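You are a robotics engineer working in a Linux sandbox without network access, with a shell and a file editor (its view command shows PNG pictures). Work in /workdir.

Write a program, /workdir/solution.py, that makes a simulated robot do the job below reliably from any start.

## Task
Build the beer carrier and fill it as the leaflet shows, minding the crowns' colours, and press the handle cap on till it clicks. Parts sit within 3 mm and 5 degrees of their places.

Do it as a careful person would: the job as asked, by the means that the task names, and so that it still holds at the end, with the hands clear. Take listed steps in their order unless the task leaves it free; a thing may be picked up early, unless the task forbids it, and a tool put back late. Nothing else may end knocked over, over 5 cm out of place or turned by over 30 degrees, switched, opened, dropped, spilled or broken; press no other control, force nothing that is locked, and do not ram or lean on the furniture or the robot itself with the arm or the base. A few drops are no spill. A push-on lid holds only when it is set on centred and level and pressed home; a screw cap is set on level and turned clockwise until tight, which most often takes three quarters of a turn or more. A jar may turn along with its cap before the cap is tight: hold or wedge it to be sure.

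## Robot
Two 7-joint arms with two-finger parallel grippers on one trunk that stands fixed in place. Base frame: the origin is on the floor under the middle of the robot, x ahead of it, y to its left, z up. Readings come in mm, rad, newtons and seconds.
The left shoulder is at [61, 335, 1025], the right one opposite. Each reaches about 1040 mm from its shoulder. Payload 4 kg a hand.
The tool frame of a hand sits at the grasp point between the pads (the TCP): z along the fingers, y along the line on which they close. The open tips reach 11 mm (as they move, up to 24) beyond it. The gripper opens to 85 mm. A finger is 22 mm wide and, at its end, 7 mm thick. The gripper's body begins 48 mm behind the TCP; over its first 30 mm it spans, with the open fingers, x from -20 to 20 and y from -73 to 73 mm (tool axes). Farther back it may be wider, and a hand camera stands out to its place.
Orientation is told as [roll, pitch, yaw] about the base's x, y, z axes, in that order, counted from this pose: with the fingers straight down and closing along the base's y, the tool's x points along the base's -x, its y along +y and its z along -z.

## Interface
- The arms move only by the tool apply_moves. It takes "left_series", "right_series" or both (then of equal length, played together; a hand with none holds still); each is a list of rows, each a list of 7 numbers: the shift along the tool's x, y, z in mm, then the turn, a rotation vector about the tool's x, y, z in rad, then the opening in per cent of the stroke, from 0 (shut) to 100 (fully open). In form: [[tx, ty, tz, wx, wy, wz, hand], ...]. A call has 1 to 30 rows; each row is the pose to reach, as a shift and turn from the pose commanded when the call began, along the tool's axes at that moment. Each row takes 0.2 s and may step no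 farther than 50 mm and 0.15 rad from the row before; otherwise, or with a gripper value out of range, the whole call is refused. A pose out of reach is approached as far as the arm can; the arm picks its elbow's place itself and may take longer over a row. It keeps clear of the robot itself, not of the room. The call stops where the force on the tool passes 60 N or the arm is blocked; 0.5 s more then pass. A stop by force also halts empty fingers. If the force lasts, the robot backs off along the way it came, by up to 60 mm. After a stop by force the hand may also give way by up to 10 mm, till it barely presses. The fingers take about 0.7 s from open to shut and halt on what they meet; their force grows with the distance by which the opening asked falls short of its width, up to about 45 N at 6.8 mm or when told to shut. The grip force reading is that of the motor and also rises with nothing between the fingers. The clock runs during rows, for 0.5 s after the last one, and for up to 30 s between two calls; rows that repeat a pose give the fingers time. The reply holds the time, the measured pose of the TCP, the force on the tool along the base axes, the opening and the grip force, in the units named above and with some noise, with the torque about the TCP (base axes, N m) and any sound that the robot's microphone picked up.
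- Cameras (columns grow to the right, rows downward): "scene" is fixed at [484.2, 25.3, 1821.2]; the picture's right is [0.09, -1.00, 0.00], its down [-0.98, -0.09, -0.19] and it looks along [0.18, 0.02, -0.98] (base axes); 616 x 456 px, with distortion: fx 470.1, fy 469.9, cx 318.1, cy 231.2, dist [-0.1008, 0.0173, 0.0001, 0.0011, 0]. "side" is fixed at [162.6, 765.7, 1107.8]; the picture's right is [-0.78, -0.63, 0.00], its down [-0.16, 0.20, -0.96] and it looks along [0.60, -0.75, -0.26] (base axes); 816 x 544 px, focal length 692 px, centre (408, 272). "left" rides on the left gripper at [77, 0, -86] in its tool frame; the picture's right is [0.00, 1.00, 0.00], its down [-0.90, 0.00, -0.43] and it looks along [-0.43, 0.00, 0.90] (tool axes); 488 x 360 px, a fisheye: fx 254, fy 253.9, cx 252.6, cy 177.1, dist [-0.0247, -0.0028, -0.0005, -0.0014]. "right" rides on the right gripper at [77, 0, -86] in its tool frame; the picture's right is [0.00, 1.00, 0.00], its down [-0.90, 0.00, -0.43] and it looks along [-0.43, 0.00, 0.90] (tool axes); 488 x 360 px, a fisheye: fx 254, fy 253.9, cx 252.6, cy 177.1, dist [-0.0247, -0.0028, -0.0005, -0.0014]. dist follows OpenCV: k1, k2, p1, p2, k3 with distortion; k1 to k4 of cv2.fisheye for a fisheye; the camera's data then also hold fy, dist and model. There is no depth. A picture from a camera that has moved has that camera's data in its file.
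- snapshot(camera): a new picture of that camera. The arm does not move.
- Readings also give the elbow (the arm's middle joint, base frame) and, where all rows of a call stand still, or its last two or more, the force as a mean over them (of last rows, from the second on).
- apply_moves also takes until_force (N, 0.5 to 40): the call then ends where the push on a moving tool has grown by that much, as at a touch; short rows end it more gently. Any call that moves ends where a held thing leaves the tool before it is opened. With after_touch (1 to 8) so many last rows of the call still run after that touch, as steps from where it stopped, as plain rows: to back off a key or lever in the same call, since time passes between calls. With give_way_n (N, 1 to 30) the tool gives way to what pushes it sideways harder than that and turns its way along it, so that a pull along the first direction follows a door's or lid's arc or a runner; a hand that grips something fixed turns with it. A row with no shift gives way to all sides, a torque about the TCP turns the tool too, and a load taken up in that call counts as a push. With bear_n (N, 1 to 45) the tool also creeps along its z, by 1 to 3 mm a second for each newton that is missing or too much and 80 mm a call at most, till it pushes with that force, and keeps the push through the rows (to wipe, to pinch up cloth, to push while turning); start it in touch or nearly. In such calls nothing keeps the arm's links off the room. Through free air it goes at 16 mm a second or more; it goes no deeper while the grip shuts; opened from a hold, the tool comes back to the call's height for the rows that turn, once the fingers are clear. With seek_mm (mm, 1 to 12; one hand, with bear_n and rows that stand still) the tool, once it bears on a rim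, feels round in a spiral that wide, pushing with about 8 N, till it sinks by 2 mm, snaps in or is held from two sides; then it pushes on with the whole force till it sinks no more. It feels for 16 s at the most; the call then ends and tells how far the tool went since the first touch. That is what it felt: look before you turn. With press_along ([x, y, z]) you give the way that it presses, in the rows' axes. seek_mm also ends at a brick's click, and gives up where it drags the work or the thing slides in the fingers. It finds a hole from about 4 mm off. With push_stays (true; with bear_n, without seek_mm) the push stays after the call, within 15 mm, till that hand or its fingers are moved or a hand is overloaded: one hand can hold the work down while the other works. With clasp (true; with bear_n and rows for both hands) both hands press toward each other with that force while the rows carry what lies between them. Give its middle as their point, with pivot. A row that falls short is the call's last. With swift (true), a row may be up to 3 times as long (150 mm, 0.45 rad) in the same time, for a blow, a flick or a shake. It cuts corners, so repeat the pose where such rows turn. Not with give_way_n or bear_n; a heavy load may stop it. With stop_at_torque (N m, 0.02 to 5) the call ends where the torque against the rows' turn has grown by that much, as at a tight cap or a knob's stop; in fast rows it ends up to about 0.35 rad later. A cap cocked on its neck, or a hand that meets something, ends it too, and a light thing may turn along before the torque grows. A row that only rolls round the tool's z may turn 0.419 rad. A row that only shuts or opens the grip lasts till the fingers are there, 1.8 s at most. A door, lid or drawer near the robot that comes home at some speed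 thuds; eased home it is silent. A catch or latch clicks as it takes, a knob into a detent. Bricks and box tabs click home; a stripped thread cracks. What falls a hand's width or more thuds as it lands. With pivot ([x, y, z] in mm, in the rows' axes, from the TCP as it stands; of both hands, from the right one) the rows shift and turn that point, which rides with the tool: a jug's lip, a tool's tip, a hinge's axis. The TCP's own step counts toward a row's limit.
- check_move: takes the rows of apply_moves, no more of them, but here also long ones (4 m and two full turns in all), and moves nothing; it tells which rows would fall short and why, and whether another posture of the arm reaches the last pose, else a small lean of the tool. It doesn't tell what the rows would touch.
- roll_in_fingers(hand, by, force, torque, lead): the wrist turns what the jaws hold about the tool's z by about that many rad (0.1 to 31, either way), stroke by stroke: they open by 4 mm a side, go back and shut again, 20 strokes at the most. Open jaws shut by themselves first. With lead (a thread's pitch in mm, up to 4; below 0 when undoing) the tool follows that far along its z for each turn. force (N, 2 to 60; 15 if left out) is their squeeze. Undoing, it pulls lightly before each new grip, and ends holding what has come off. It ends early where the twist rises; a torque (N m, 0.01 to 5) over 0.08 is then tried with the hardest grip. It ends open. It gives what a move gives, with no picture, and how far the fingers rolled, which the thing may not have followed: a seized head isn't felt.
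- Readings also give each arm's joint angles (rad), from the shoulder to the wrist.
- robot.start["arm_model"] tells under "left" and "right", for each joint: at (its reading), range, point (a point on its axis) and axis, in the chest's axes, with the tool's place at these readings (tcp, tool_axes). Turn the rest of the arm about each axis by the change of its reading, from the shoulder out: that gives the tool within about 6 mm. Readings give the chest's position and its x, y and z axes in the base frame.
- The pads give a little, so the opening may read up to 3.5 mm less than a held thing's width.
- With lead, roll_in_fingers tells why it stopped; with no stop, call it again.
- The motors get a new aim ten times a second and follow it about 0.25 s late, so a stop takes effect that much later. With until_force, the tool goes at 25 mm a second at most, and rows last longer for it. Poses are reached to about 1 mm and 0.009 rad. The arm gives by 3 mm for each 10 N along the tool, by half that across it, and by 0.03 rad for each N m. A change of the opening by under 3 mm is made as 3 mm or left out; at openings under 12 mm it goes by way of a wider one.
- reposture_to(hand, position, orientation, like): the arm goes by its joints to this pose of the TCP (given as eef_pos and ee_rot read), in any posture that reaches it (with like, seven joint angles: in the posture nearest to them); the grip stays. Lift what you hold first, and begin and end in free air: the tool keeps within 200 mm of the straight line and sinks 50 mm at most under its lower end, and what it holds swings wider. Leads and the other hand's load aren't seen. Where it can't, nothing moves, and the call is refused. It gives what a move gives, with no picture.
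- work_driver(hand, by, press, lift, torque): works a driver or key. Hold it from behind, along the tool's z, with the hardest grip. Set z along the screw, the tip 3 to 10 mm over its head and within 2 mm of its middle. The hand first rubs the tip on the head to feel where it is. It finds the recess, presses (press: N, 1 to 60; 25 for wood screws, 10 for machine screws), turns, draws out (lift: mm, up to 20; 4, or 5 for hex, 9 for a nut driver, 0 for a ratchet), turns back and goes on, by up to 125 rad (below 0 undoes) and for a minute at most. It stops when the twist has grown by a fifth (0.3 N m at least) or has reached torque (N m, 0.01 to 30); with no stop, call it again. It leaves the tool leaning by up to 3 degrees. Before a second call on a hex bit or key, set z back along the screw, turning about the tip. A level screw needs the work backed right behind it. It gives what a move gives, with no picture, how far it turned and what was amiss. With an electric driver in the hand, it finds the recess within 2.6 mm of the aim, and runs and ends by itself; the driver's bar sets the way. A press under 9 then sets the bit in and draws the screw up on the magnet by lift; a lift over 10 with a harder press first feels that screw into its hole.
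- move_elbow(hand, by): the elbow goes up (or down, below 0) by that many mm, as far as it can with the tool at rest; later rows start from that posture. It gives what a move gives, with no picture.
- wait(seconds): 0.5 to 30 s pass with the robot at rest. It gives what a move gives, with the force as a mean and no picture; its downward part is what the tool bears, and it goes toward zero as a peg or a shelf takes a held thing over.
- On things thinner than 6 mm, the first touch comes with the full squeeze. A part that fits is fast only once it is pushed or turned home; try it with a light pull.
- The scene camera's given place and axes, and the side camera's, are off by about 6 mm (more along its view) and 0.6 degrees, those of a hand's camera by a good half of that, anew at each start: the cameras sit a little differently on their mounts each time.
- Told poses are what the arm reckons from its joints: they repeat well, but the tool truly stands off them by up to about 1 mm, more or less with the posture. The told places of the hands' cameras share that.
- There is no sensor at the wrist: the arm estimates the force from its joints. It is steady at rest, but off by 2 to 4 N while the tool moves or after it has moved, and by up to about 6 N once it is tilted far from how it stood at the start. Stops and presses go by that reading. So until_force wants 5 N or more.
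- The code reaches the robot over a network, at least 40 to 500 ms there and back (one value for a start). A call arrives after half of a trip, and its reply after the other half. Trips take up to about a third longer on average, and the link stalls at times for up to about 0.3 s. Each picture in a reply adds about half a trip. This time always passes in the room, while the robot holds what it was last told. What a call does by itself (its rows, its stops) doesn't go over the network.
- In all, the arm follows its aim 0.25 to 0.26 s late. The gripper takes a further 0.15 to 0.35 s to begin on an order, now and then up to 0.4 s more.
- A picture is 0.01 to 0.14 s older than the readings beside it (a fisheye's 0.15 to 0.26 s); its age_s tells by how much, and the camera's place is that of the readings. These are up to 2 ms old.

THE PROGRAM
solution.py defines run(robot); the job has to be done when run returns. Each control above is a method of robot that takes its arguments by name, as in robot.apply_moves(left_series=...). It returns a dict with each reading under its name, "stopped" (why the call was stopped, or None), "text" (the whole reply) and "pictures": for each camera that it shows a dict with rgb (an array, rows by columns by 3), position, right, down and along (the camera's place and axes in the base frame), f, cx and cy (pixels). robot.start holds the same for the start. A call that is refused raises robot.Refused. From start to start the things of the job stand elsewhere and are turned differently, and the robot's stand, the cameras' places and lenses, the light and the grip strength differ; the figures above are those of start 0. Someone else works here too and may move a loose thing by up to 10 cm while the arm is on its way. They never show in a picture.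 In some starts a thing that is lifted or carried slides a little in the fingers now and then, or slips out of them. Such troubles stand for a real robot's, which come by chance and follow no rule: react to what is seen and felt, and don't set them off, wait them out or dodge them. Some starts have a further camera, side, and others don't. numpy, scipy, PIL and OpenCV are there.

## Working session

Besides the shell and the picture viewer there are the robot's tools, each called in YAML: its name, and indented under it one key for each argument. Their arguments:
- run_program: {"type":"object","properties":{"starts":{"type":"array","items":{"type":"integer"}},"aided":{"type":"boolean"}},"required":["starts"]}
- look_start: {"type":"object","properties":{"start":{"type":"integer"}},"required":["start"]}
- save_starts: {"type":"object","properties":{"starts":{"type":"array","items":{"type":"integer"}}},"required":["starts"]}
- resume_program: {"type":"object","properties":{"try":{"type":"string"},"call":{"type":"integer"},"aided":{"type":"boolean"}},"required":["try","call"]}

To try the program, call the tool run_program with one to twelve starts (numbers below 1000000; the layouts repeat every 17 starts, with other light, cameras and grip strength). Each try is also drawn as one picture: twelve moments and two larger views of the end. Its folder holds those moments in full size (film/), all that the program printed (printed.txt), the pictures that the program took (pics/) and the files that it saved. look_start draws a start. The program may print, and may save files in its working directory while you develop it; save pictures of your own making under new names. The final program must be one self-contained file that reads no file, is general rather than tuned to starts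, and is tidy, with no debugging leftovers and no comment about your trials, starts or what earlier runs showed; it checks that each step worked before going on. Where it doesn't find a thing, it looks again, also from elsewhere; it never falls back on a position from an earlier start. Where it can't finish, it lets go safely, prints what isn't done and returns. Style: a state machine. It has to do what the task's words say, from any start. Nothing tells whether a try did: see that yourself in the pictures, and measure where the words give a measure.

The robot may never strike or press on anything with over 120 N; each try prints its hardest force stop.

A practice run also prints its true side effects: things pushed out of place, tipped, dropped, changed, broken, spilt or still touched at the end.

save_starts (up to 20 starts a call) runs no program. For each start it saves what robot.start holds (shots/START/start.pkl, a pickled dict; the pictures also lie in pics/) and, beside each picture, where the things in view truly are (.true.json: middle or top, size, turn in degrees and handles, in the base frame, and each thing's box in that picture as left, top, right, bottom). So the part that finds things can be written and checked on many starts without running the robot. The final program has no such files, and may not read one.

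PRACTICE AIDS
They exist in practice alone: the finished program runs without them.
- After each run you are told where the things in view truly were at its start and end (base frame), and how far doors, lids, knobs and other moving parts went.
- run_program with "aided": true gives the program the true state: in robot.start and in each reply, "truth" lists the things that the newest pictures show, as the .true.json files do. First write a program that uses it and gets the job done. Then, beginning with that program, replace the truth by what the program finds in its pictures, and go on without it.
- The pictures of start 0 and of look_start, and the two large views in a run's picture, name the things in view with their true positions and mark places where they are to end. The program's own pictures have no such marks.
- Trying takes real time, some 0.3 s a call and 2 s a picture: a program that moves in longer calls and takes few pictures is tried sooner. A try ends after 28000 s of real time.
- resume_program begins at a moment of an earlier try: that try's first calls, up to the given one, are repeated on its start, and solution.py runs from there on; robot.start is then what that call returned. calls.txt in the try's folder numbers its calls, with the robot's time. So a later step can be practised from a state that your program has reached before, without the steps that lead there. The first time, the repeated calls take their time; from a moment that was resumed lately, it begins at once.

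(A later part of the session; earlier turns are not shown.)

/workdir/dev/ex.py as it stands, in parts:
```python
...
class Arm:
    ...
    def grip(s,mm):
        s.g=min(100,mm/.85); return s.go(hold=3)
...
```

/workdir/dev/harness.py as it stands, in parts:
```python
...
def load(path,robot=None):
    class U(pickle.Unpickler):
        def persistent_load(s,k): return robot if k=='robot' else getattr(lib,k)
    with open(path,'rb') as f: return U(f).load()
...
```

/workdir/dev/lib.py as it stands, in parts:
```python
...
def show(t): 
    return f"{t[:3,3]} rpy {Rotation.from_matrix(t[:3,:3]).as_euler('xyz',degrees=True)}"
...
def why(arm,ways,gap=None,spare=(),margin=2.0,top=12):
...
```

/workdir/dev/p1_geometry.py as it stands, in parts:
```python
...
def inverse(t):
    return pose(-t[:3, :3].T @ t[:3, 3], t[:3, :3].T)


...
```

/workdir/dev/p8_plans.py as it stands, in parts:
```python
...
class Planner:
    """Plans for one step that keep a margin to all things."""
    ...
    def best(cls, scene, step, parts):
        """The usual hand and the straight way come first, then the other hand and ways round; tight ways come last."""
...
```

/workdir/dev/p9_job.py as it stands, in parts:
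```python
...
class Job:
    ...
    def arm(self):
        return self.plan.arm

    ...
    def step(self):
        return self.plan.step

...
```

```bash
cd /workdir/dev; cat p6_kit.py; cat harness.py hooks.py wp.py; sed -n 1,200p lib.py
```

```text
# ----------------------------------------------------------------------------
# How the parts are handled, and the leaflet's steps
# ----------------------------------------------------------------------------

# Of each kind: its usual grips, grips for when it lies anyhow (pinches), how much wider the fingers open (slack),
# how far it is lifted off its tray, how it can be out of its seat (play), and from how far above that seat it can
# only go home (engaged).
Kind = collections.namedtuple("Kind", "name solid symmetries grips pinches slack lift play engaged")
Grip = collections.namedtuple("Grip", "cost tool width")

HALF_TURNS = [np.eye(4), turn("z", 180)]
SPINS = [turn("z", degrees) for degrees in range(0, 360, 20)]
ROLLS = [turn("x", degrees) for degrees in range(0, 360, 12)]
CLOSING = {"x": turn("z", 90), "y": np.eye(4), "z": turn("x", 90)}

IN_HOLDER = (1.5, 0.4, 0.3, 0.005, 0.002, 0.004)
STANDING = (3.0, 3.0, 0.3, 0.002, 0.002, 0.05)
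IN_HAND = (1.5, 0.25, 1.5, 0.005, 0.025, 0.005)
ROD_IN_HAND = (1.5, 0.4, 1.5, 0.005, 0.025, 0.02)
HELD_OUT = (3.0, 3.0, 3.0, 0.01, 0.025, 0.01)
FITTED = (0.35, 0.35, 0.25, 0.004, 0.002, 0.003)
TUMBLED = (8, 8, 8, 0.08, 0.08, 0.08)
OUT_OF_SIGHT = shift(z=-3000)


def tip_reach(tilt):
    """How far the fingertips' leading corner lies ahead of the TCP, measured level."""
    return 22 * math.sin(math.radians(tilt)) + 11 * math.cos(math.radians(tilt))


def top_grips(places, height, tilts, best, width):
    return [Grip(abs(tilt - best) / 30 + 0.2 * i, hand_pose((x, 0, height), 0, tilt), width)
            for i, x in enumerate(places) for tilt in tilts]


def tenon_grips():
    """Grips on the floor's tenons; those that lean far out also clear an end panel."""
    spots = [(117 + 0.2 * abs(tilt), azimuth, tilt) for azimuth, tilt in ((-90, 5), (-90, 20), (-90, 35), (90, -10), (90, -30))]
    spots += [(PANEL_Y + 9 + tip_reach(tilt), -90, tilt) for tilt in (28, 36, 44)]
    return [Grip(abs(tilt) / 40 + (y - 117) / 20, hand_pose((x, y, 31), azimuth, tilt), 30)
            for x in (TENON_X, -TENON_X) for y, azimuth, tilt in spots]


def peg_grips():
    """Beside a panel a peg is held by its narrow sides, leaning away; elsewhere its faces will do."""
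    leaning = [Grip((tilt - 4) / 30, hand_pose((0, tip_reach(tilt) - 2.5, 46.5), 90, -tilt), 22) for tilt in (28, 34, 40)]
    return leaning + top_grips((0,), 49, (0, 15, 30, 45), 30, 12)


def pinch_grips(solid, *spots):
    """Grips from all round. A spot is a point, the axis of closing, the width and how far the tips may reach beyond."""
    grips = []
    for (point, axis, width, depths), side, lean in itertools.product(spots, (0, 90, 180, 270), range(-45, 46, 15)):
        length, slant = 11 + linkage(width)[0], math.radians(lean)
        ahead, corner = length * math.sin(slant) - 0.15 * lean, length * math.cos(slant) + 11 * abs(math.sin(slant))
        for depth in depths:
            tool = shift(*point) @ CLOSING[axis] @ turn("y", side) @ shift(-ahead, 0, depth - corner) @ turn("y", lean)
            balls = placed(gripper_balls(round(width + 7)), [tool @ shift(z=-back) for back in (0, 25)])
            if (solid.distance(balls[:, :3]) > balls[:, 3]).all():
                grips += [Grip(1.5 + (1 + abs(lean) / 10) / depth, tool @ flip, width) for flip in HALF_TURNS]
    return grips


def board_kind(name, solid, grips):
    end = solid.half[0]
    pinches = pinch_grips(solid, ((end - 22, 0, 30), "z", 60, (1.6, 9)), ((10, 0, 30), "z", 60, (1.6, 9)),
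                          ((end - 12, 0, 30), "y", 6, (10,)), ((end - 42, 0, 49), "y", 6, (9,)), ((end - 42, 0, 11), "y", 6, (9,)))
    return Kind(name, solid, HALF_TURNS, grips, pinches, 16, 75, (0.7, 0.5, 3, 0.01, 0.02, 0.004), 25)


FLOORS = Kind("floor", FLOOR, HALF_TURNS, tenon_grips(), [], 20, 0, LOOSE, 0)
PANELS = Kind("end panel", PANEL, HALF_TURNS, top_grips((0,), 232, (12, 20, 28, 36), 20, 9),
              pinch_grips(PANEL, ((0, 0, 190), "x", 69, (3.1, 9)), ((0, 0, 228), "y", 9, (16,)), ((72, 0, 50), "y", 9, (14,))),
              13, 45, (0.5, 3, 0.5, 0.02, 0.003, 0.015), 0)
RAILS = board_kind("side rail", RAIL, top_grips((0, -12), 54, (5, 15, 25), 15, 6))
CROSS_DIVIDERS = board_kind("cross divider", CROSS_DIVIDER, top_grips((-30, -36), 56, (15, 18, 21, 25, 35), 25, 6))
LONG_DIVIDERS = board_kind("long divider", LONG_DIVIDER, top_grips((0, -9), 54, (0, 10, 18), 10, 6))
PEGS = Kind("peg", PEG, HALF_TURNS, peg_grips(),
            pinch_grips(PEG, ((0, 0, 37), "x", 22, (4.6,)), ((0, 0, 37), "y", 12, (7,)), ((0, 0, 23.5), "z", 47, (4.6,)),
                        ((0, 0, 7), "x", 12, (4.6,)), ((0, 0, 15), "y", 12, (3,))),
            11, 60, (0.6, 0.6, 3, 0.015, 0.015, 0.015), 13)
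BOTTLES = Kind("bottle", BOTTLE, SPINS, top_grips((0,), 167, (0, 12, 24, 36), 12, 28),
               pinch_grips(BOTTLE, ((0, 0, 80), "x", 55, (13,))), 22, 35, (2, 2, 2, 0.005, 0.005, 0.001), 30)
HANDLES = Kind("handle", HANDLE, ROLLS,
               [Grip(cost, hand_pose((x, 0, 9), 0, tilt), 30)
                for cost, x, tilt in ((0.3, -14.6, 0), (0, -17.7, 10), (0.3, -20.9, 20), (1.5, -17.5, -9))],
               pinch_grips(HANDLE, ((85, 0, 0), "y", 18, (8,))), 14, 45, (3, 0.5, 0.5, 0.001, 0.003, 0.003), 0)
CAPS = Kind("cap", CAP, SPINS, top_grips((0,), 27, (0, 12), 0, 30), pinch_grips(CAP, ((0, 0, 12), "x", 30, (9,))),
            16, 45, (0.7, 0.7, 3, 0.015, 0.015, 0.001), 0)
FLAT_KINDS = (PANELS, RAILS, CROSS_DIVIDERS, LONG_DIVIDERS)


class Part(Thing):
    """A thing that the hands move; it is astray once it has been dropped or knocked over."""

    def __init__(self, kind, anchor=None, seat=np.eye(4), play=LOOSE, astray=False):
        super().__init__(kind.name, kind.solid)
        self.kind, self.astray, self.last_seen, self.losses = kind, astray, None, 0
        self.colour, self.redness = None, math.nan
        self.pose = self.rest_on(anchor, seat, play).expected

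    @property
    def grips(self):
        return self.kind.grips + (self.kind.pinches if self.astray else [])

    def lowest(self, place):
        return apply(place, self.solid.skin[:, :3])[:, 2].min()

    def lift(self, grip):
        """A part astray is lifted so high that it is free even if it swings down."""
        return 60 + 1.7 * np.linalg.norm(grip.tool[:3, 3] - self.solid.centre) if self.astray else self.kind.lift

    def ways(self, grip, handed=False):
        """The hand's ways to the part and up with it, one for each symmetry; the fingers grow longer as they shut."""
        growth = linkage(grip.width)[0] - linkage(grip.width + self.kind.slack)[0]
        grasps, lift = [self.pose @ symmetry @ grip.tool for symmetry in self.kind.symmetries], 0 if handed else self.lift(grip)
        return [(0, [grasp @ shift(z=-50), grasp @ shift(z=growth), shift(z=lift) @ grasp]) for grasp in grasps]

    def relabel(self, symmetry):
        """Describe the same body by axes that are turned by one of its symmetries."""
        self.pose, self.seat, self.pivot = self.pose @ symmetry, self.seat @ symmetry, inverse(symmetry) @ self.pivot

    def set_down(self, place, play=STANDING):
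        """Expect the part by itself at a place, with a play that holds along the base frame's axes."""
        self.rest_on(None, place, play, pose(self.solid.centre, place[:3, :3].T)).put(place)

    def write_off(self):
        """Count the part as missing."""
        self.last_seen, self.astray, self.losses = self.pose, True, self.losses + 1
        self.set_down(OUT_OF_SIGHT)

    def slips(self):
        """Poses into which the held part may have slid down, or swung round the pads under its weight."""
        pads = self.anchor.pose @ shift(z=8)
        lever = self.centre - pads[:3, 3]
        hang = math.degrees(math.atan2(np.cross(UP, lever) @ pads[:3, 1], -lever[2]))
        swings = np.sign(hang) * np.arange(0, abs(hang) + 0.1, 7) if np.linalg.norm(lever) > 25 else [0]
        return [shift(z=-drop) @ pads @ turn("y", swing) @ inverse(pads) @ self.pose
                for drop in (0, 7, 14, 21, 28) for swing in swings]


class Step:
    """One part's way into its seat, as poses in the floor's frame.

    At some of them (looks) its hold is measured, with the other hand at a vantage: a point, a distance, an azimuth
    and a tilt. A step without a vantage only sets the part aside, for a later step that may have it as its source."""

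    def __init__(self, name, kind, hands, seat, *leads, vantage=None, looks=(1,), colour=None, source=None):
        self.name, self.kind, self.hands, self.colour, self.source = name, kind, hands, colour, source
        self.way, self.symmetries = [lead @ seat for lead in leads] + [seat], kind.symmetries
        self.vantage, self.looks, self.aside = vantage, looks if vantage else (), not vantage
        self.part = None

    @property
    def seat(self):
        return self.way[-1]

    def ways(self, floor, hold):
        """The hand's ways to the seat and back out, one for each symmetry of the part."""
        ways = [[floor.pose @ place @ symmetry @ inverse(hold) for place in self.way] for symmetry in self.symmetries]
        return [(0, poses + [poses[-1] @ shift(z=-45)]) for poses in ways]

    def shortfall(self, place):
        """How far the foot of a part at this place has yet to go along the last stretch of the way."""
        foot = self.kind.solid.box * (1, 0, 0) * (self.kind is not PANELS)
        return ((apply(place, foot) - apply(self.seat, foot)) @ unit((self.way[-2] - self.seat)[:3, 3])).max()


class Offer(Step):
    """The part is held out for the other hand to take."""

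    def __init__(self, step, place):
        super().__init__(f"{step.name}, held out", step.kind, BOTH, place)
        self.symmetries = step.symmetries[:1]


LEFT, RIGHT, BOTH = ("left",), ("right",), ("left", "right")


def leaflet_steps():
    """The leaflet's steps; before them two pegs go to the left, where the panels will not be in their way."""
    ends, sides = (("right", -1), ("left", 1)), (("far", 1), ("near", -1))
    crowns = {"far": ("yellow", "black", "red"), "near": ("red", "black", "yellow")}
    into_slots, from_the_front = (shift(z=95), shift(z=68)), ((0, 0, 100), 240, 15, 75)
    ready = {(side, "left"): Step(f"peg for the {side} left hole", PEGS, BOTH, spot, shift(z=35))
             for side, spot in (("far", shift(148, 120)), ("near", upright((165, 15, 0), 15)))}
    steps = list(ready.values())
    steps += [Step(f"{end} end panel", PANELS, LEFT, shift(0, y * PANEL_Y), *(shift(0, 42 * y, z) for z in (42, 14, 1)),
                   vantage=((0, y * PANEL_Y, 100), 290, 35, 70), looks=(0, 1)) for end, y in ends]
    steps += [Step(f"{side} {end} peg", PEGS, (end,), shift(x * TENON_X, y * PEG_Y, 5),
                   shift(0, 12 * y, 52), shift(0, 4 * y, 27), shift(z=23),
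                   vantage=((x * TENON_X, y * PEG_Y, 30), 190, -28, 75), source=ready.get((side, end)))
              for end, y in ends for side, x in sides]
    steps += [Step(f"{side} side rail", RAILS, LEFT, upright((x * RAIL_X, 0, BOARD_Z), 90), *into_slots, vantage=from_the_front)
              for side, x in sides]
    steps += [Step(f"{end} cross divider", CROSS_DIVIDERS, LEFT, shift(0, y * CROSS_Y, BOARD_Z), *into_slots,
                   vantage=((0, y * CROSS_Y, 110), 240, 42, 70)) for end, y in ends]
    steps += [Step("long divider", LONG_DIVIDERS, LEFT, upright((0, 0, BOARD_Z), 90),
                   *(shift(x, 0, z) @ turn("z", yaw) for x, z, yaw in ((-75, 98, 20), (-75, 72, 20), (0, 70, 20), (0, 68, 0))),
                   vantage=from_the_front, looks=(1, 2))]
    steps += [Step(f"{colour} bottle of the {side} row", BOTTLES, RIGHT, shift(x * RAIL_X / 2, y, FLOOR_TOP),
                   shift(x=-110 - x * RAIL_X / 2, y=-0.15 * y, z=98), shift(z=86),
                   vantage=((x * RAIL_X / 2, y / 2, 140), 290, 30, 80), looks=(0, 1), colour=colour)
              for side, x in sides for colour, y in zip(crowns[side], (65.9, 0, -65.9))]
    steps += [Step("handle", HANDLES, LEFT, upright((0, PANEL_Y + 4.6, HANDLE_Z), -90), shift(y=243),
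                   vantage=((0, 90, HANDLE_Z), 190, 20, 70), looks=(0,))]
    steps += [Step("handle cap", CAPS, RIGHT, shift(0, -PANEL_Y - 7.3, HANDLE_Z) @ turn("x", 90), shift(y=-30),
                   vantage=from_the_front, looks=(0,))]
    return steps
"""Development wrapper: log to a file, checkpoints, overlays."""
import lib,time,io,traceback,sys,os
from lib import *
LOG=None
def log(*a): print(*a,file=LOG,flush=True)
class Spy:
    def __init__(s,robot,n=0): s.r=robot; s.start=robot.start; s.Refused=robot.Refused; s.n=n; s.last=robot.start; s.truth=None
    job=None
    def compare(s,bases):
        j=s.job; out=[]; own=[]
        for t in s.truths:
            kind=next((k for k in ('floor','end panel','side rail','cross divider','long divider','peg','bottle','cap','handle') if k in t['name']),None)
            mine=[p for p in j.scene.things if p.name==kind]
            if not mine or 'centre' not in t: continue
            miss,p=min(((np.array(t['centre'])-apply(p.pose,p.solid.box.mean(0)),p) for p in mine),key=lambda e:np.linalg.norm(e[0]))
            if np.linalg.norm(miss)>(3.5 if j.scene.calibrated else 12): out.append(f"{t['name']} at {t['centre']} off {np.round(miss)} yaw {t.get('yaw')} tilt {t.get('tilt')}")
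            if p in bases: own.append(f'{kind} {np.round(miss,1)}')
        out=sorted(set(out))
        if own: log('  err',' ; '.join(sorted(set(own))))
        if out and out!=s.told: log(f'  TRUTH #{s.n}',' ; '.join(out)[:400])
        s.told=out
    truths=[]
    told=None
    def __getattr__(s,name):
        def f(**k):
            s.n+=1
            try: r=getattr(s.r,name)(**k)
            except s.Refused as e: log(f'  #{s.n} {name} REFUSED {e}'); raise
            if name=='snapshot':
                t=r.get('truth') or []; s.truths=s.truths+list(t['things'] if isinstance(t,dict) else t); return r
            s.truths=[]
            s.last=r
            for h in [k['hand']] if 'hand' in k else [h for h in('left','right') if h+'_series' in k]:
                ex=f"rows {len(k[h+'_series'])} {np.round(k[h+'_series'][-1][:3],1)}" if name=='apply_moves' else ''
                log(f"  #{s.n} {name[:5]} {h[0]} t{r['time_s']:.0f}",np.round(r[h+'_eef_pos'],1),'F',r[h+'_wrist_force'],'M',r[h+'_moment'],'gap',round(r[h+'_finger_gap'],1),ex,{a:b for a,b in k.items() if np.isscalar(b) and a!='hand'} or '','STOP '+r['stopped'][:90] if r['stopped'] else '')
            for l in r['text'].split('\n'):
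                if l.strip() and not l.startswith(('left_','right_','time_s','chest','stopped in row')) and 'allow a turn' not in l: log('     |',l[:200])
            return r
        return f
def table():
    t={k:v for k,v in vars(lib).items() if isinstance(v,(Solid,Kind))}
    return t
class P(pickle.Pickler):
    def persistent_id(s,o):
        if isinstance(o,Spy): return 'robot'
        if isinstance(o,(Solid,Kind)):
            for k,v in s.t.items():
                if v is o: return k
def dump(o,path):
    with open(path,'wb') as f: p=P(f); p.t=table(); p.dump(o)
def load(path,robot=None):
    class U(pickle.Unpickler):
        def persistent_load(s,k): return robot if k=='robot' else getattr(lib,k)
    with open(path,'rb') as f: return U(f).load()
def slim(views):
    for v in views: v.__dict__.pop('ridges',None)
View.__getstate__=lambda s:{k:(v.astype(np.uint8) if k=='image' else v) for k,v in s.__dict__.items() if k not in('linear','ridges')}
def _set(s,d): s.__dict__.update(d); s.image=s.image.astype(np.float32); s.linear=(s.image/255)**GAMMA
View.__setstate__=_set
Solid.__getstate__=lambda s:{k:v for k,v in s.__dict__.items() if k not in('edges','skin')}
Mount.footing=Kinematics.footing=Thing('footing',None)
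Part.losses=0
def strip(job):
    job.rig.reading={k:v for k,v in job.rig.reading.items() if k not in('pictures',)}
def fmt(six): return f'[{six[0]:.1f} {six[1]:.1f} {six[2]:.1f} | '+' '.join(f'{np.degrees(a):.1f}' for a in six[3:])+']'
def go(robot,resume=None,until=None,drops=(),hook=None):
    global LOG
    LOG=open('log.txt','w'); os.makedirs('ck',exist_ok=True); os.makedirs('fit',exist_ok=True)
    spy=Spy(robot)
    log('cwd',os.getcwd())
    if resume:
        job=load(f'/workdir/runs/{resume[0]}/ck/{resume[1]:04d}.pkl',spy); spy.n=resume[1]
        old=job.steps; job.steps=leaflet_steps()
        for a,b in zip(old,job.steps): b.part=a.part
        if job.plan and job.plan.step in old: job.plan=job.plan._replace(step=job.steps[old.index(job.plan.step)])
        fresh=Job.__new__(Job)
        try:
            robot.start.setdefault('arm_model',pickle.load(open('/workdir/shots/0/start.pkl','rb'))['arm_model'])
            Job.__init__(fresh,spy)
            for o,n in((job,fresh),(job.scene,fresh.scene),(job.rig,fresh.rig),(job.rig.left,fresh.rig.left),(job.rig.right,fresh.rig.right)):
                for k,v in vars(n).items(): vars(o).setdefault(k,v)
        except Exception as e: log('no defaults',e)
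    else: job=Job(spy)
    spy.job=job
    follow=Scene.follow; count=[0]
    def spy_follow(sc,views,*bases,**k):
        count[0]+=1; tag=f'{spy.n:04d}_{count[0]}'; strip(job); sc.truth=spy.truths; dump((sc,views,bases,k),f'fit/{tag}.pkl'); before=[b.pose for b in bases]; t=time.process_time()
        try: return follow(sc,views,*bases,**k)
        finally:
            log(f'  FIT {tag}',' ; '.join(f'{b.name} moved {fmt(offset(p@b.pivot,b.pose@b.pivot))} '+' '.join('%.2f/%d'%agreement([v],b.family,sc.things) for v in views) for b,p in zip(bases,before)),f'cpu {time.process_time()-t:.1f}'); spy.compare(bases)
    Scene.follow=spy_follow
    confirm=Scene.confirm
    def spy_confirm(sc,view,part,wary):
        count[0]+=1; tag=f'{spy.n:04d}_{count[0]}'; bases=[part.anchor,part] if part.anchor in sc.bases else [part]
        strip(job); sc.truth=spy.truths; dump((sc,[view],bases,{}),f'fit/{tag}.pkl'); before=[b.pose for b in bases]; t=time.process_time()
        try: return confirm(sc,view,part,wary)
        finally:
            log(f'  FIT {tag}',' ; '.join(f'{b.name} moved {fmt(offset(p@b.pivot,b.pose@b.pivot))} '+'%.2f/%d'%agreement([view],b.family,sc.things) for b,p in zip(bases,before)),f'cpu {time.process_time()-t:.1f}'); spy.compare(bases)
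    Scene.confirm=spy_confirm
    retrieve=Scene.retrieve
    def spy_retrieve(sc,views,part,corners):
        count[0]+=1; tag=f'{spy.n:04d}_{count[0]}'; strip(job); sc.truth=spy.truths; dump((sc,views,part,corners),f'fit/R{tag}.pkl'); t=time.process_time()
        r=retrieve(sc,views,part,corners)
        log(f'  RETRIEVE R{tag}',part.name,r,show(part.pose),'centre',part.centre,'%.2f/%d'%agreement(views,[part],sc.things),f'cpu {time.process_time()-t:.1f}'); spy.compare([part]); return r
    Scene.retrieve=spy_retrieve
    swing=Arm.swing; drops=list(drops.get(int(os.getcwd().split('start')[-1].split('_')[0]),())) if drops else []; swings=[0]; skipping=bool(drops)
    def spy_swing(arm,goal,like,halvings=4):
        due=[d for d in drops if job.plan and job.step.name.startswith(d[0])]
        if job.state is State.CARRY and arm.held is not None and due and halvings==4:
            swings[0]+=1
            if swings[0]>due[0][1]:
                drops.remove(due[0]); share=due[0][2]; swings[0]=0; mid=arm.posture+share*(like-arm.posture)
                if share: swing(arm,arm.kinematics.forward(mid[None])[0][0],mid)
                log('  INJECTED DROP',arm.held.name,arm.held.centre); arm.open_to(arm.width+14); arm.rig.call('wait',seconds=1); arm.open_to(0); arm.check_hold()
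        return swing(arm,goal,like,halvings)
    Arm.swing=spy_swing
    short=Job.short_of_seat
    def spy_short(s): r=short(s); log('  short',r); return r
    Job.short_of_seat=spy_short
    lib.print=lambda *a:(log('PRINT',*a),print(*a))
    n_states=0; began=time.time()
    try:
        while job.state is not State.END:
            strip(job); dump(job,f'ck/{spy.n:04d}.pkl') if not os.path.exists(f'ck/{spy.n:04d}.pkl') else None
            if until and until(job): break
            if hook: hook(job)
            st=job.state; log(f'== {st.value} @{spy.n} t{spy.last["time_s"]:.0f}',job.plan.step.name if job.plan and st is not State.CHOOSE else '')
            t0=time.process_time(); job.advance(); n_states+=1
            if time.process_time()-t0>25: log(f'  cpu {time.process_time()-t0:.0f}')
            if job.state is State.GIVE_UP and skipping and job.plan and (step:=next((s for s in job.steps if s.part is None),None)) and step.kind not in(PANELS,HANDLES,CAPS):
                log('  SKIP',step.name); part=job.part
                for arm in job.rig.arms: job.put_down(arm)
                if step.aside: job.steps=[s for s in job.steps if s is not step and s.source is not step]
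                else: job.steps.remove(step)
                job.scene.parts.remove(part); job.tries=0; job.proofs=None; job.state=State.CHOOSE
            if n_states>MOST_STATES or time.time()-began>6000: log('HARNESS STOP'); job.give_up(); break
            if st is State.CHOOSE and job.state is State.FETCH and job.plan: log('  plan',job.step.name,job.arm.name,'part',job.scene.parts.index(job.part),'grip',[i for i,g in enumerate(job.part.grips) if g is job.plan.grip],f'margin {job.plan.margin}',f'cost {job.plan.cost:.1f}')
            if st is State.CALIBRATE: log('  mounts',*[fmt(offset(np.eye(4),a.mount.pose))+str(a.mount.footing.pose[:3,3].round(1)) for a in job.rig.arms],'floor',show(job.scene.floor.pose))
            if st is State.INSPECT: log('  final',' '.join(f'{s.kind.name[:3]}{np.round((inverse(job.scene.floor.pose)@s.part.pose)[:3,3]-s.seat[:3,3],1)}' for s in job.steps if not s.aside))
            if st is State.CHECK: log('  placed',job.step.name,fmt(offset(job.scene.floor.pose@job.step.seat,job.part.pose)),'floor',show(job.scene.floor.pose))
    except Exception:
        log(traceback.format_exc()); print(traceback.format_exc()[-600:])
    print('done',sum(s.part is not None for s in job.steps),'of',len(job.steps))
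    return job
"""disturbances for practice"""
from harness import *
import harness
def benches(*shifts):
    todo=list(shifts)
    def hook(job):
        if job.state is State.CHOOSE and len(job.built(PANELS))==2 and todo and not job.built(PEGS):
            s=todo.pop(0); job.bench=lambda:Job.bench(job)@s; job.drags_left=6; job.state=job.resume(); harness.log('  INJECTED BENCH',s[:3,3])
    return hook
def lean(which,degrees):
    todo=[1]
    def hook(job):
        if job.state is State.CHOOSE and len(job.built(PEGS))==4 and todo:
            todo.pop(); step=job.built(PANELS)[which]; keep=step.way[-1]
            step.way[-1]=keep@shift(z=20)@turn('x',degrees)@shift(z=-20); job.reseat(step,0); step.way[-1]=keep; harness.log('  INJECTED LEAN')
    return hook
def both(*hooks): return lambda job:[h(job) for h in hooks] and None
from harness import *
job=load(sys.argv[1]); sc=job.scene; part=[p for p in sc.parts if p.astray][0]; print(part.name,show(part.pose),part.centre)
for arm in job.rig.arms:
    for i,g in enumerate(part.grips):
        ws=[w for w in part.ways(g) if w[1][0][2,2]<-0.3]
        if ws and i%2==len(part.kind.grips)%2: print(arm.name[0],i,round(g.width),np.round(ws[0][1][0][:3,2],2),why(arm,ws,g.width+part.kind.slack,[part],-1))
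import glob,os
_d=os.path.dirname(os.path.abspath(__file__))
for _f in sorted(glob.glob(_d+'/p[0-9]_*.py')):
    exec(compile(open(_f).read(),_f,'exec'))
import pickle,json
np.set_printoptions(precision=2,suppress=True,linewidth=170)
def toolpose(st,n): return pose(st[n+'_eef_pos'],Rotation.from_euler('xyz',st[n+'_ee_rot']).as_matrix()@TOOL_AT_REST)
def logview(d,mounts=None):
    v=View(d['cam'],d,None if mounts is None else mounts.get(d['cam']))
    v.hands=[Thing(n,gripper_solid(round(d["state"][n+"_finger_gap"])),toolpose(d['state'],n)) for n in('left','right')]
    return v
def pngview(path,mounts=None):
    d=json.load(open(path[:-4]+'.json')); d['rgb']=cv2.imread(path)[...,::-1].copy()
    n=path[:-4].split('_')[-1]; v=View(d,None if mounts is None else mounts.get(n)); v.name=n
    if n in('left','right'):
        M=pose([77,0,-86],Rotation.from_matrix(np.array([[0,1,0],[-.9023,0,-.431],[-.431,0,.9023]]).T).as_matrix())
        v.hands=[Thing(n,gripper_solid(85,2.5),v.told@inverse(M))]
    return v
def draw(view,things,scenery,scale=2,width=.9,label=''):
    im=cv2.resize(np.clip(view.image,0,255).astype(np.uint8)[...,::-1],None,fx=scale,fy=scale,interpolation=cv2.INTER_CUBIC)
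    for m in matches_of([view],things,scenery):
        m.read_profiles(4)
        miss,w=m.nearest(np.zeros(m.count),width)
        for p,ww,o in zip(m.pixels,w,m.outline):
            c=tuple(int(round(x*8)) for x in (p+.5)*scale-.5)
            cv2.circle(im,c,8,((255,0,0) if o else (255,255,0)) if ww>.25 else ((0,0,255) if o else (255,0,255)),-1,cv2.LINE_AA,3)
    cv2.putText(im,label,(5,18),0,.6,(0,255,255),2)
    return im
def sheet(ims,out,cols):
    h=max(i.shape[0] for i in ims);w=max(i.shape[1] for i in ims)
    ims=[np.pad(i,((0,h-i.shape[0]),(0,w-i.shape[1]),(0,0))) for i in ims]
    while len(ims)%cols: ims.append(np.zeros_like(ims[0]))
    cv2.imwrite(out,np.vstack([np.hstack(ims[i:i+cols]) for i in range(0,len(ims),cols)]))
def show(t): 
    return f"{t[:3,3]} rpy {Rotation.from_matrix(t[:3,:3]).as_euler('xyz',degrees=True)}"
def ortho(view,T,xr,yr,ppm=5,grid=10,plane='xz',at=0):
    xs=np.arange(xr[0],xr[1],1/ppm); ys=np.arange(yr[1],yr[0],-1/ppm)
    X,Y=np.meshgrid(xs,ys); Z=X*0+at
    P=np.stack({'xz':[X,Z,Y],'xy':[X,Y,Z],'yz':[Z,X,Y]}[plane],-1)
    im=np.ascontiguousarray(np.clip(view.colours(view.project(apply(T,P))),0,255).astype(np.uint8)[...,::-1])
    if grid:
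        for x in np.arange(np.ceil(xr[0]/grid)*grid,xr[1],grid):
            for y in np.arange(np.ceil(yr[0]/grid)*grid,yr[1],grid):
                c=(int(round((x-xr[0])*ppm)),int(round((yr[1]-y)*ppm)))
                cv2.circle(im,c,1,(255,255,0) if x*y else (0,0,255),-1)
            cv2.putText(im,str(int(x)),(int((x-xr[0])*ppm)-10,12),0,.35,(0,255,255),1)
        for y in np.arange(np.ceil(yr[0]/grid)*grid,yr[1],grid): cv2.putText(im,str(int(y)),(0,int((yr[1]-y)*ppm)+4),0,.35,(0,255,255),1)
    return im
def why(arm,ways,gap=None,spare=(),margin=2.0,top=12):
    things=arm.obstacles(spare); hand=gripper_balls(round(arm.gap if gap is None else gap)); out=[]
    for i,(c,poses) in enumerate(ways):
        if not all(arm.kinematics.spans(t) for t in poses): out.append(f'{i}:span'); continue
        path=np.array([poses[0]]+stations(poses,12.)); b=placed(hand,path)
        r,n=min((t.clearance(b),t.name) for t in things)
        if r<margin: out.append(f'{i}:hand-{n} {r:.1f}'); continue
        qs=arm.kinematics.postures(poses[0])[0]; best=None
        for q in qs:
            p=arm.follow(q,path)
            if p is None: continue
            b=arm.balls(p,gap,path); r2,n2=min([(t.clearance(b),t.name) for t in things]+[(arm.apart(b,arm.other.posture),'other')])
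            if best is None or r2>best[0]: best=(r2,n2)
        out.append(f'{i}:ik({len(qs)})' if best is None else f'{i}:OK {best[0]:.0f} {best[1]}' if best[0]>=margin else f'{i}:arm-{best[1]} {best[0]:.0f}')
    if len(out)>top: out=[o for o in out if 'OK' in o][:top]+[o for o in out if 'OK' not in o and 'span' not in o][:top]
    return ' | '.join(out)
```

```bash
cd /workdir/dev; grep -E "^==|PRINT|INJECT|RETRIEVE|plan |placed|  err" ../runs/024_start117/log.txt | tail -60 | cut -c1-220; ls ../runs/024_start117 ../runs/024_start117/ck | tail -40
```

```text
  err bottle [-1.4 -0.7 -0.9]
== carry @631 t1257 yellow bottle of the near row
== align @634 t1267 yellow bottle of the near row
  err bottle [-0.9  0.8 -1. ] ; floor [-2.1 -0.5 -0.1]
  err bottle [-1.9  0.5 -1.6] ; floor [-1.7  0.1 -0.5]
== lower @644 t1286 yellow bottle of the near row
== release @646 t1295 yellow bottle of the near row
== check @648 t1299 yellow bottle of the near row
  err bottle [-1.8  0.5 -0.9] ; floor [-1.5 -0.7 -0.1]
  placed yellow bottle of the near row [0.1 -1.4 0.8 | -0.0 -0.1 0.2] floor [618.46  22.72 740.14] rpy [ 0.03  0.06 -0.16]
== choose @651 t1300 
  plan handle left part 17 grip [0] margin 0.5 cost 2.1
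== fetch @651 t1300 handle
== carry @663 t1333 handle
== align @667 t1344 handle
  err floor [-0.3  0.5 -0.6]
== thread @680 t1372 handle
  err floor [-0.7 -0.4 -0.1]
== choose @688 t1398 
  plan handle cap right part 18 grip [0] margin 2.5 cost 1.8
== fetch @688 t1398 handle cap
PRINT fetch: the mat is not where it was
== search @693 t1407 handle cap
== choose @696 t1412 
  plan handle cap right part 18 grip [0] margin 2.5 cost 1.7
== fetch @696 t1412 handle cap
PRINT fetch: the cap is not where it was
== retrieve @699 t1418 handle cap
  err floor [-1.9  1.6 -0.3]
  RETRIEVE R0712_86 cap True [ 715.08 -371.65  754.32] rpy [  85.64   23.37 -113.17] centre [ 704.73 -367.59  755.1 ] 0.80/132 cpu 55.5
== choose @712 t1441 
  plan handle cap right part 18 grip [24] margin -4.0 cost 3.5
== fetch @712 t1441 handle cap
== measure @721 t1492 handle cap
== choose @724 t1493 
== carry @724 t1493 handle cap
PRINT carry: the right arm can't get there
== choose @724 t1493 
== carry @724 t1493 handle cap
PRINT carry: the right arm can't get there
== choose @724 t1493 
== carry @724 t1493 handle cap
PRINT carry: the right arm can't get there
== choose @724 t1493 
== carry @724 t1493 handle cap
PRINT carry: the right arm can't get there
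== choose @724 t1493 
== carry @724 t1493 handle cap
PRINT carry: the right arm can't get there
== choose @724 t1493 
== carry @724 t1493 handle cap
PRINT carry: the right arm can't get there
== choose @724 t1493 
== carry @724 t1493 handle cap
PRINT carry: the right arm can't get there
== choose @724 t1493 
== carry @724 t1493 handle cap
PRINT carry: the right arm can't get there
== give_up @724 t1493 handle cap
PRINT Not done: handle cap
0523.pkl
0525.pkl
0535.pkl
0537.pkl
0539.pkl
0542.pkl
0549.pkl
0551.pkl
0561.pkl
0563.pkl
0565.pkl
0568.pkl
0576.pkl
0579.pkl
0589.pkl
0591.pkl
0593.pkl
0596.pkl
0603.pkl
0606.pkl
0616.pkl
0618.pkl
0620.pkl
0623.pkl
0631.pkl
0634.pkl
0644.pkl
0646.pkl
0648.pkl
0651.pkl
0663.pkl
0667.pkl
0680.pkl
0688.pkl
0693.pkl
0696.pkl
0699.pkl
0712.pkl
0721.pkl
0724.pkl
```

```bash
cd /workdir/dev; sed -n 400,416p p9_job.py; cat > an117.py <<'E'
from harness import *
job=load('/workdir/runs/024_start117/ck/0724.pkl'); sc=job.scene
print(job.state,job.tries)
part=job.part; arm=job.arm
print('part',show(part.pose),'seat',show(part.seat),'gap',arm.gap,'width',arm.width)
print('grip tool',show(job.plan.grip.tool),'now',show(inverse(part.seat)))
plan=Planner.best(sc,job.steps[-1],[part]); print(plan.step.name,plan.margin,plan.cost,show(plan.step.seat))
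ways=plan.step.ways(sc.floor,part.seat)
print(why(arm,ways,arm.width+16,[part],plan.margin))
print(why(arm,ways,None,(),plan.margin-1))
E
OMP_NUM_THREADS=1 python an117.py; grep -n -A40 "== fetch @688" ../runs/024_start117/log.txt | cut -c1-260 | head -70
```

```text
    def hand_at(self, place):
        """The hand's pose that puts its part at a place in the floor's frame."""
        return self.scene.floor.pose @ place @ inverse(self.part.seat)

    def close_up(self):
        """A vantage on the part alone."""
        return apply(inverse(self.scene.floor.pose), self.part.centre), 170 + np.linalg.norm(self.part.solid.half), 45, 60

    def post_helper(self, vantage=None):
        """Bring the other hand, if it is free, to where it sees the part and its seat; to another side at each try."""
        helper, floor = self.arm.other, self.scene.floor
        if helper.held is None:
            self.stop_pressing(helper)
            helper.open_to(85)
            point, distance, azimuth, tilt = vantage or self.step.vantage or self.close_up()
            azimuth = azimuth * self.arm.side + heading(floor.pose) + (0, -20, 20)[self.tries % 3]
            with contextlib.suppress(NoWay):
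State.CHOOSE 0
part [ 703.16 -367.86  828.7 ] rpy [-77.14  -3.3   61.37] seat [-2.59  0.69 33.22] rpy [113.99   0.05 -90.03] gap 29.6 width 29.6
grip tool [ -0.   -16.78  15.9 ] rpy [-180.   75.  -90.] now [  0.72 -31.41  11.14] rpy [179.89  66.01 -90.07]
handle cap 2.5 1.7934945323058558 [   0.  -108.5  222. ] rpy [90.  0.  0.]
9:OK 3 end panel | 10:OK 3 end panel | 0:hand-table -72.9 | 11:hand-end panel 2.0 | 12:hand-end panel -3.5 | 13:hand-end panel -5.3 | 14:hand-end panel -5.3 | 15:hand-end panel -5.3 | 16:hand-table -72.2 | 17:hand-table -71.4
0:hand-table -72.9 | 9:hand-end panel -4.6 | 10:hand-end panel -4.6 | 11:hand-end panel -4.6 | 12:hand-end panel -6.1 | 13:hand-end panel -6.1 | 14:hand-end panel -6.1 | 15:hand-end panel -6.1 | 16:hand-table -72.2 | 17:hand-table -71.4
844:== fetch @688 t1398 handle cap
845-  #689 apply r t1400 [524.4 -93.6 993.1] F [1.5, 0.9, -1.0] M [0.22, -0.08, -0.08] gap 46.4 rows 2 [0. 0. 0.]  
846-  #690 repos r t1403 [ 580.8 -236.1  940. ] F [1.6, 0.4, 0.5] M [0.1, 0.29, 0.02] gap 46.4   
847-  #691 repos r t1406 [ 637.7 -378.   826.4] F [0.8, 2.1, 0.5] M [-0.14, 0.27, -0.11] gap 46.4   
848-  FIT 0693_81 mat moved [0.0 0.0 0.0 | 0.0 0.0 0.0] 0.62/126 ; cap moved [0.0 0.0 0.0 | 0.0 0.0 0.0] 0.04/48 cpu 0.3
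849-PRINT fetch: the mat is not where it was
850-== search @693 t1407 handle cap
851-  #694 repos r t1410 [ 455.3 -235.5 1070.9] F [3.3, 1.2, -0.6] M [0.18, 0.25, -0.07] gap 46.4   
852-== choose @696 t1412 
853-  plan handle cap right part 18 grip [0] margin 2.5 cost 1.7
854-== fetch @696 t1412 handle cap
855-  #697 repos r t1417 [ 637.6 -384.5  826. ] F [0.1, -0.7, -0.1] M [0.2, 0.26, -0.06] gap 46.4   
856-  FIT 0699_82 mat moved [0.0 0.0 0.0 | 0.0 0.0 0.0] 0.40/82 ; cap moved [0.0 0.0 0.0 | 0.0 0.0 0.0] 0.00/48 cpu 0.3
857-PRINT fetch: the cap is not where it was
858-== retrieve @699 t1418 handle cap
859-  #700 apply r t1420 [ 637.6 -384.4  826.2] F [0.3, -0.4, -0.3] M [0.15, 0.32, -0.1] gap 85.2 rows 2 [0. 0. 0.]  
860-  #701 repos r t1422 [ 635.  -383.9  997.8] F [0.5, -0.9, 0.3] M [0.45, 0.11, 0.03] gap 85.2   
861-  #704 repos r t1426 [ 618.7 -435.8  964.5] F [2.3, 2.7, -1.2] M [-0.11, 0.43, 0.03] gap 85.2   
862-  #705 repos r t1430 [ 618.2 -494.3  963.3] F [1.3, 0.5, -0.2] M [0.12, 0.13, 0.04] gap 85.2   
863-  #708 repos r t1433 [ 611.2 -429.7  982.3] F [2.6, 2.6, -0.6] M [0.14, 0.26, -0.24] gap 85.2   
864-  #709 repos r t1437 [ 719.4 -356.9  939.8] F [2.3, -2.8, -0.3] M [0.55, -0.01, 0.15] gap 85.2   
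865-  #710 repos r t1440 [ 592.3 -236.8  921.5] F [1.2, -1.9, 2.2] M [0.65, 0.15, 0.02] gap 85.2   
866-  FIT 0712_83 floor moved [1.3 -2.0 0.2 | 0.0 -0.1 0.0] 0.91/464 0.86/293 0.00/0 cpu 3.4
867-  err floor [-1.9  1.6 -0.3]
868-  TRUTH #712 locking peg at [653.0, 136.0, 768.0] off [-2.  3. -1.] yaw -90.0 tilt 0
869-  FIT 0712_84 rack moved [0.0 0.0 0.0 | 0.0 0.0 0.0] 0.00/0 0.00/0 0.00/0 cpu 0.0
870-  FIT 0712_85 mat moved [-0.1 0.5 -0.4 | -0.0 -0.0 -0.0] 1.00/184 1.00/125 0.96/171 cpu 0.1
871-  RETRIEVE R0712_86 cap True [ 715.08 -371.65  754.32] rpy [  85.64   23.37 -113.17] centre [ 704.73 -367.59  755.1 ] 0.80/132 cpu 55.5
872-  TRUTH #712 amber beer bottle at [652.0, -43.0, 849.0] off [-3.  2. -0.] yaw -51.0 tilt 0 ; locking peg at [653.0, 136.0, 768.0] off [-2.  3. -1.] yaw -90.0 tilt 0
873-  cpu 59
874-== choose @712 t1441 
875-  plan handle cap right part 18 grip [24] margin -4.0 cost 3.5
876-== fetch @712 t1441 handle cap
877-  #713 apply r t1473 [ 592.6 -236.6  921.5] F [1.7, -2.5, 2.8] M [0.75, 0.24, 0.03] gap 46.4 rows 2 [0. 0. 0.]  
878-  #714 repos r t1476 [ 723.4 -295.7  901.9] F [1.2, -0.2, 0.5] M [0.18, 0.21, 0.01] gap 46.4   
879-  #715 repos r t1478 [ 667.  -335.2  876.3] F [1.9, -1.2, 1.1] M [0.41, 0.26, 0.03] gap 46.4   
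880-  #716 repos r t1482 [ 691.8 -367.5  821.8] F [1.7, 0.6, 0.6] M [0.07, 0.47, -0.09] gap 46.4   
881-  FIT 0718_87 cap moved [-1.8 0.2 0.1 | -0.0 -0.0 -6.9] 0.74/47 cpu 0.2
882-  TRUTH #718 amber beer bottle at [652.0, -43.0, 849.0] off [-3.  2. -0.] yaw -51.0 tilt 0 ; locking peg at [581.0, 136.0, 768.0] off [-2.  3. -1.] yaw -90.0 tilt 0 ; locking peg at [653.0, 136.0, 768.0] off [-2.  3. -1.] yaw -90.0 tilt 0
883-  #719 apply r t1486 [ 700.4 -366.9  773.9] F [0.2, 0.3, 0.6] M [0.23, 0.19, -0.04] gap 46.4 rows 11 [-1.8 -0.  49.5] {'until_force': 12} 
884-  #720 apply r t1488 [ 700.5 -368.5  775.2] F [-0.4, 0.8, 1.5] M [0.09, 0.19, -0.17] gap 29.6 rows 2 [0. 0. 0.]  
```

```bash
cd /workdir/dev; cat p3_models.py; cat fv.py; OMP_NUM_THREADS=1 python fv.py 024_start117 0724 2>&1 | tail -5; ls ../runs/024_start117/fit | tail -8
```

```text
# ----------------------------------------------------------------------------
# The kit's parts and the gripper
# ----------------------------------------------------------------------------

TABLE_Z, TABLE_FRONT = 740.0, 505.0
PANEL_Y, RAIL_X, CROSS_Y, BOARD_Z, HANDLE_Z = 101.2, 67.1, 33.1, 40.0, 222.0
TENON_X, PEG_Y, FLOOR_TOP = 36.0, 112.5, 24.0
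TRAY_TOP = 8.7
LOOSE = (20, 20, 0.7, 0.001, 0.001, 0.2)
RACK_ROWS = (119.4, 77.3, 35.3, -3.7, -42.8, -81.8, -120.7)
PEG_ROWS, PEG_COLUMN = (105.3, 53.0, 0.8, -51.5), -68.3


def floor_solid():
    """The floor in the carrier's frame: x away from the robot, y to its left."""
    quarter = [(63, 96.5), (51, 96.5), (51, 128), (49, 132), (23, 132), (21, 128), (21, 96.5)]
    half = [(x, -y) for x, y in reversed(quarter)] + quarter
    holes = [rectangle(x - 6.6, x + 6.6, y - 6.5, y + 6.5) for x in (TENON_X, -TENON_X) for y in (PEG_Y, -PEG_Y)]
    return Solid([Prism(mirrored(half), 15, FLOOR_TOP, holes=holes), block(-50, 50, -85, 85, 0, 15)],
                 crisp=lambda x, y, z: (np.abs(y) < 128) & (z > 14.5))


def panel_solid():
    crown = [(25 * math.cos(a), HANDLE_Z + 25 * math.sin(a)) for a in np.radians(np.linspace(12.5, 90, 8))[:-1]]
    slot = [(RAIL_X + 3.5, 100), (RAIL_X + 3.5, 70), (RAIL_X - 3.5, 70), (RAIL_X - 3.5, 100)]
    half = [(85, 0), (85, 100)] + slot + [(52, 100)] + crown + [(0, HANDLE_Z + 25)]
    holes = [rectangle(x - 15.5, x + 15.5, 14.5, 24.5) for x in (TENON_X, -TENON_X)]
    return Solid([Prism(mirrored(half), -4.5, 4.5, ALONG_Y, holes + [circle(9.5, 0, HANDLE_Z)])])


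def board_solid(length, from_below, from_above, gap_below=7.2):
    border = [(-length / 2, 0)]
    for x in from_below:
        border += [(x - gap_below / 2, 0), (x - gap_below / 2, 30), (x + gap_below / 2, 30), (x + gap_below / 2, 0)]
    border += [(length / 2, 0), (length / 2, 60)]
    for x in reversed(from_above):
        border += [(x + 4.1, 60), (x + 3.6, 30), (x - 3.6, 30), (x - 4.1, 60)]
    return Solid([Prism(border + [(-length / 2, 60)], -3, 3, ALONG_Y)])


def tray_solid(length, holders):
    """A base with pairs of holder strips, each given by middle, length, half gap and height."""
    strips = [block(x - long / 2, x + long / 2, y + side * gap, y + side * (gap + 5.5), 8, 8 + height)
              for x, y, long, gap, height in holders for side in (1, -1)]
    return Solid([block(-length / 2, length / 2, -135, 135, 0, 8)] + strips, 6.0, crisp=lambda x, y, z: (z > 7) & (z < 9) & (
        np.maximum(np.abs(x) / length * 2, np.abs(y) / 135) > 0.99))


def linkage(gap):
    """How far the fingertips have come forward at an opening, and where the outer knuckle is (y, z)."""
    across = 37 - (85.4 - gap) / 2
    ahead = math.sqrt(57.5 ** 2 - across ** 2) - 44
    swing = math.atan2(44 + ahead, across) - math.atan2(44, 37) - 0.117
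    return ahead, np.array([30.6 + 31.7 * math.cos(swing), -83.5 + 31.7 * math.sin(swing)])


@functools.lru_cache(maxsize=None)
def gripper_solid(gap, pad=2.5):
    """What the hand hides from a camera, in tool axes, at an opening and grown by pad."""
    (z, knuckle), y = linkage(gap), gap / 2
    tip = rectangle(y - pad, y + 7.5 + pad, z - 27, z + 11 + pad)
    link = [(y - pad, z - 26 + pad), (y + 14 + pad, z - 23 + pad), (y + 31 + pad, z - 36 + pad),
            (knuckle[0] + 8 + pad, knuckle[1]), (knuckle[0], -92), (4, -92), (6 - pad, -72), (y - pad, z - 37)]
    prisms = [block(-20 - pad, 20 + pad, -38, 38, -100, -63 + pad), block(-60, -30, -25, 25, -128, -78),
              Prism(circle(40, corners=12), -150, -98), Prism(circle(48, corners=12), -350, -150)]
    for side in (1, -1):
        prisms.append(Prism([(side * u, v) for u, v in tip], -11 - pad, 11 + pad, ALONG_X))
        prisms.append(Prism([(side * u, v) for u, v in link], -19.5 - pad, 19.5 + pad, ALONG_X))
    return Solid(prisms)


@functools.lru_cache(maxsize=None)
def gripper_balls(gap):
    """Balls (centre and radius, tool axes) that cover the hand and the wrist at an opening."""
    (z, knuckle), y = linkage(gap), gap / 2
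    finger = [(x, y + 3.7, z + 7.3 - 7.5 * i, 3.9) for x in (-7.5, 0, 7.5) for i in range(5)]
    finger += [(x, y + u, z - v, 6) for x in (-8, 0, 8) for u, v in ((7, 31), (16, 35), (25, 40))]
    for share in (0.25, 0.5, 0.75, 1.0):
        u, v = np.array([y + 25, z - 40]) * (1 - share) + knuckle * share
        finger += [(x, u, v, 7.5) for x in (-12, 0, 12)]
    finger += [(x, y + 7 + (6 - y) * share, z - 33 - (44 + z) * share, 7) for x in (-13, 13) for share in (0.15, 0.4, 0.65)]
    half = finger + [(0, 22, -83, 21), (0, 42, -85, 16), (-46, 11, -92, 16), (-46, 11, -114, 16),
                     (64, 26, -154, 25)]
    middle = [(0, 0, -82, 21), (0, 0, -130, 42), (80, 0, -99, 22), (52, 0, -116, 12), (60, 0, -154, 26)]
    middle += [(0, 0, -165 - 30 * i, 48) for i in range(5)]
    return np.array(half + [(x, -u, v, r) for x, u, v, r in half] + middle, float)


FINGER_HULL = np.array([(0, y, z, 26) for y in (-48, -16, 16, 48) for z in (-50, -25, 0)], float)
FLOOR = floor_solid()
PANEL = panel_solid()
RAIL = board_solid(244, (-PANEL_Y, PANEL_Y), (-CROSS_Y, CROSS_Y), 10.2)
CROSS_DIVIDER = board_solid(164, (-RAIL_X, RAIL_X), (0,))
LONG_DIVIDER = board_solid(191, (-CROSS_Y, CROSS_Y), ())
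PEG = Solid([Prism(mirrored([(6, 0), (6, 19), (11, 19), (11, 47)]), -6, 6, ALONG_Y)], crisp=lambda x, y, z: z > 2)
BOTTLE = Solid([Turned([(0, 0), (27.4, 0), (27.4, 104), (20.3, 122), (12.7, 141), (12.7, 162), (14.5, 162),
                        (14.1, 170), (0, 170)])], 8.0)
HANDLE = Solid([Turned([(0, -22), (11, -22), (15, -18), (15, 0), (9, 0), (9, 225.5), (6.5, 229), (0, 229)], ALONG_X)])
CAP = Solid([Turned([(0, 18), (9.5, 18), (10.2, 0), (15, 0), (15, 18.7), (11.4, 22.3), (0, 22.3)])])
RACK = tray_solid(300, [(0, y, long, gap, 14) for y, long, gap in
                        zip(RACK_ROWS, (126, 126, 135, 135, 115, 100, 100), (4.8, 4.8, 3.3, 3.3, 3.3, 3.3, 3.3))])
MAT = tray_solid(310, [(PEG_COLUMN, y, 26, 6.9, 16) for y in PEG_ROWS])
TABLE = Solid([block(330, 1280, -590, 660, 690, TABLE_Z), block(-200, 1000, -1200, -590, 0, 930)])
LEAFLET = Solid([Prism([(0, 0), (180, 0), (135, 275)], -260, 260, ALONG_Y)])
"""python3 fv.py run tag... : redo the fit and draw it to v/a.png"""
import sys,glob
from harness import *
ims=[]
for tag in sys.argv[2:]:
    for f in sorted(glob.glob(f'/workdir/runs/{sys.argv[1]}*/fit/{int(tag):04d}_*.pkl'))[:1]:
        sc,views,bases,k=load(f); before=[b.pose for b in bases]; sc.calibrated=True
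        try: sc.follow(views,*bases,**k)
        except Trouble as e: print(tag,e)
        print(tag,' ; '.join(f'{b.name} {fmt(offset(p@b.pivot,b.pose@b.pivot))} '+' '.join('%.2f/%d'%agreement([v],b.family,sc.things) for v in views) for b,p in zip(bases,before)))
        ims+=[draw(v,[t for b in bases for t in b.family],sc.things,2 if len(sys.argv)<5 else 1.3,label=f'{tag} {"LR"[views.index(v)%2]}') for v in views]
sheet(ims,'/workdir/v/a.png',2 if len(sys.argv)<5 else 3)
0724 cap [-8.7 0.7 9.6 | 0.0 -8.8 -0.0] 0.87/23 0.00/0
0693_81.pkl
0699_82.pkl
0712_83.pkl
0712_84.pkl
0712_85.pkl
0718_87.pkl
0724_88.pkl
R0712_86.pkl
```

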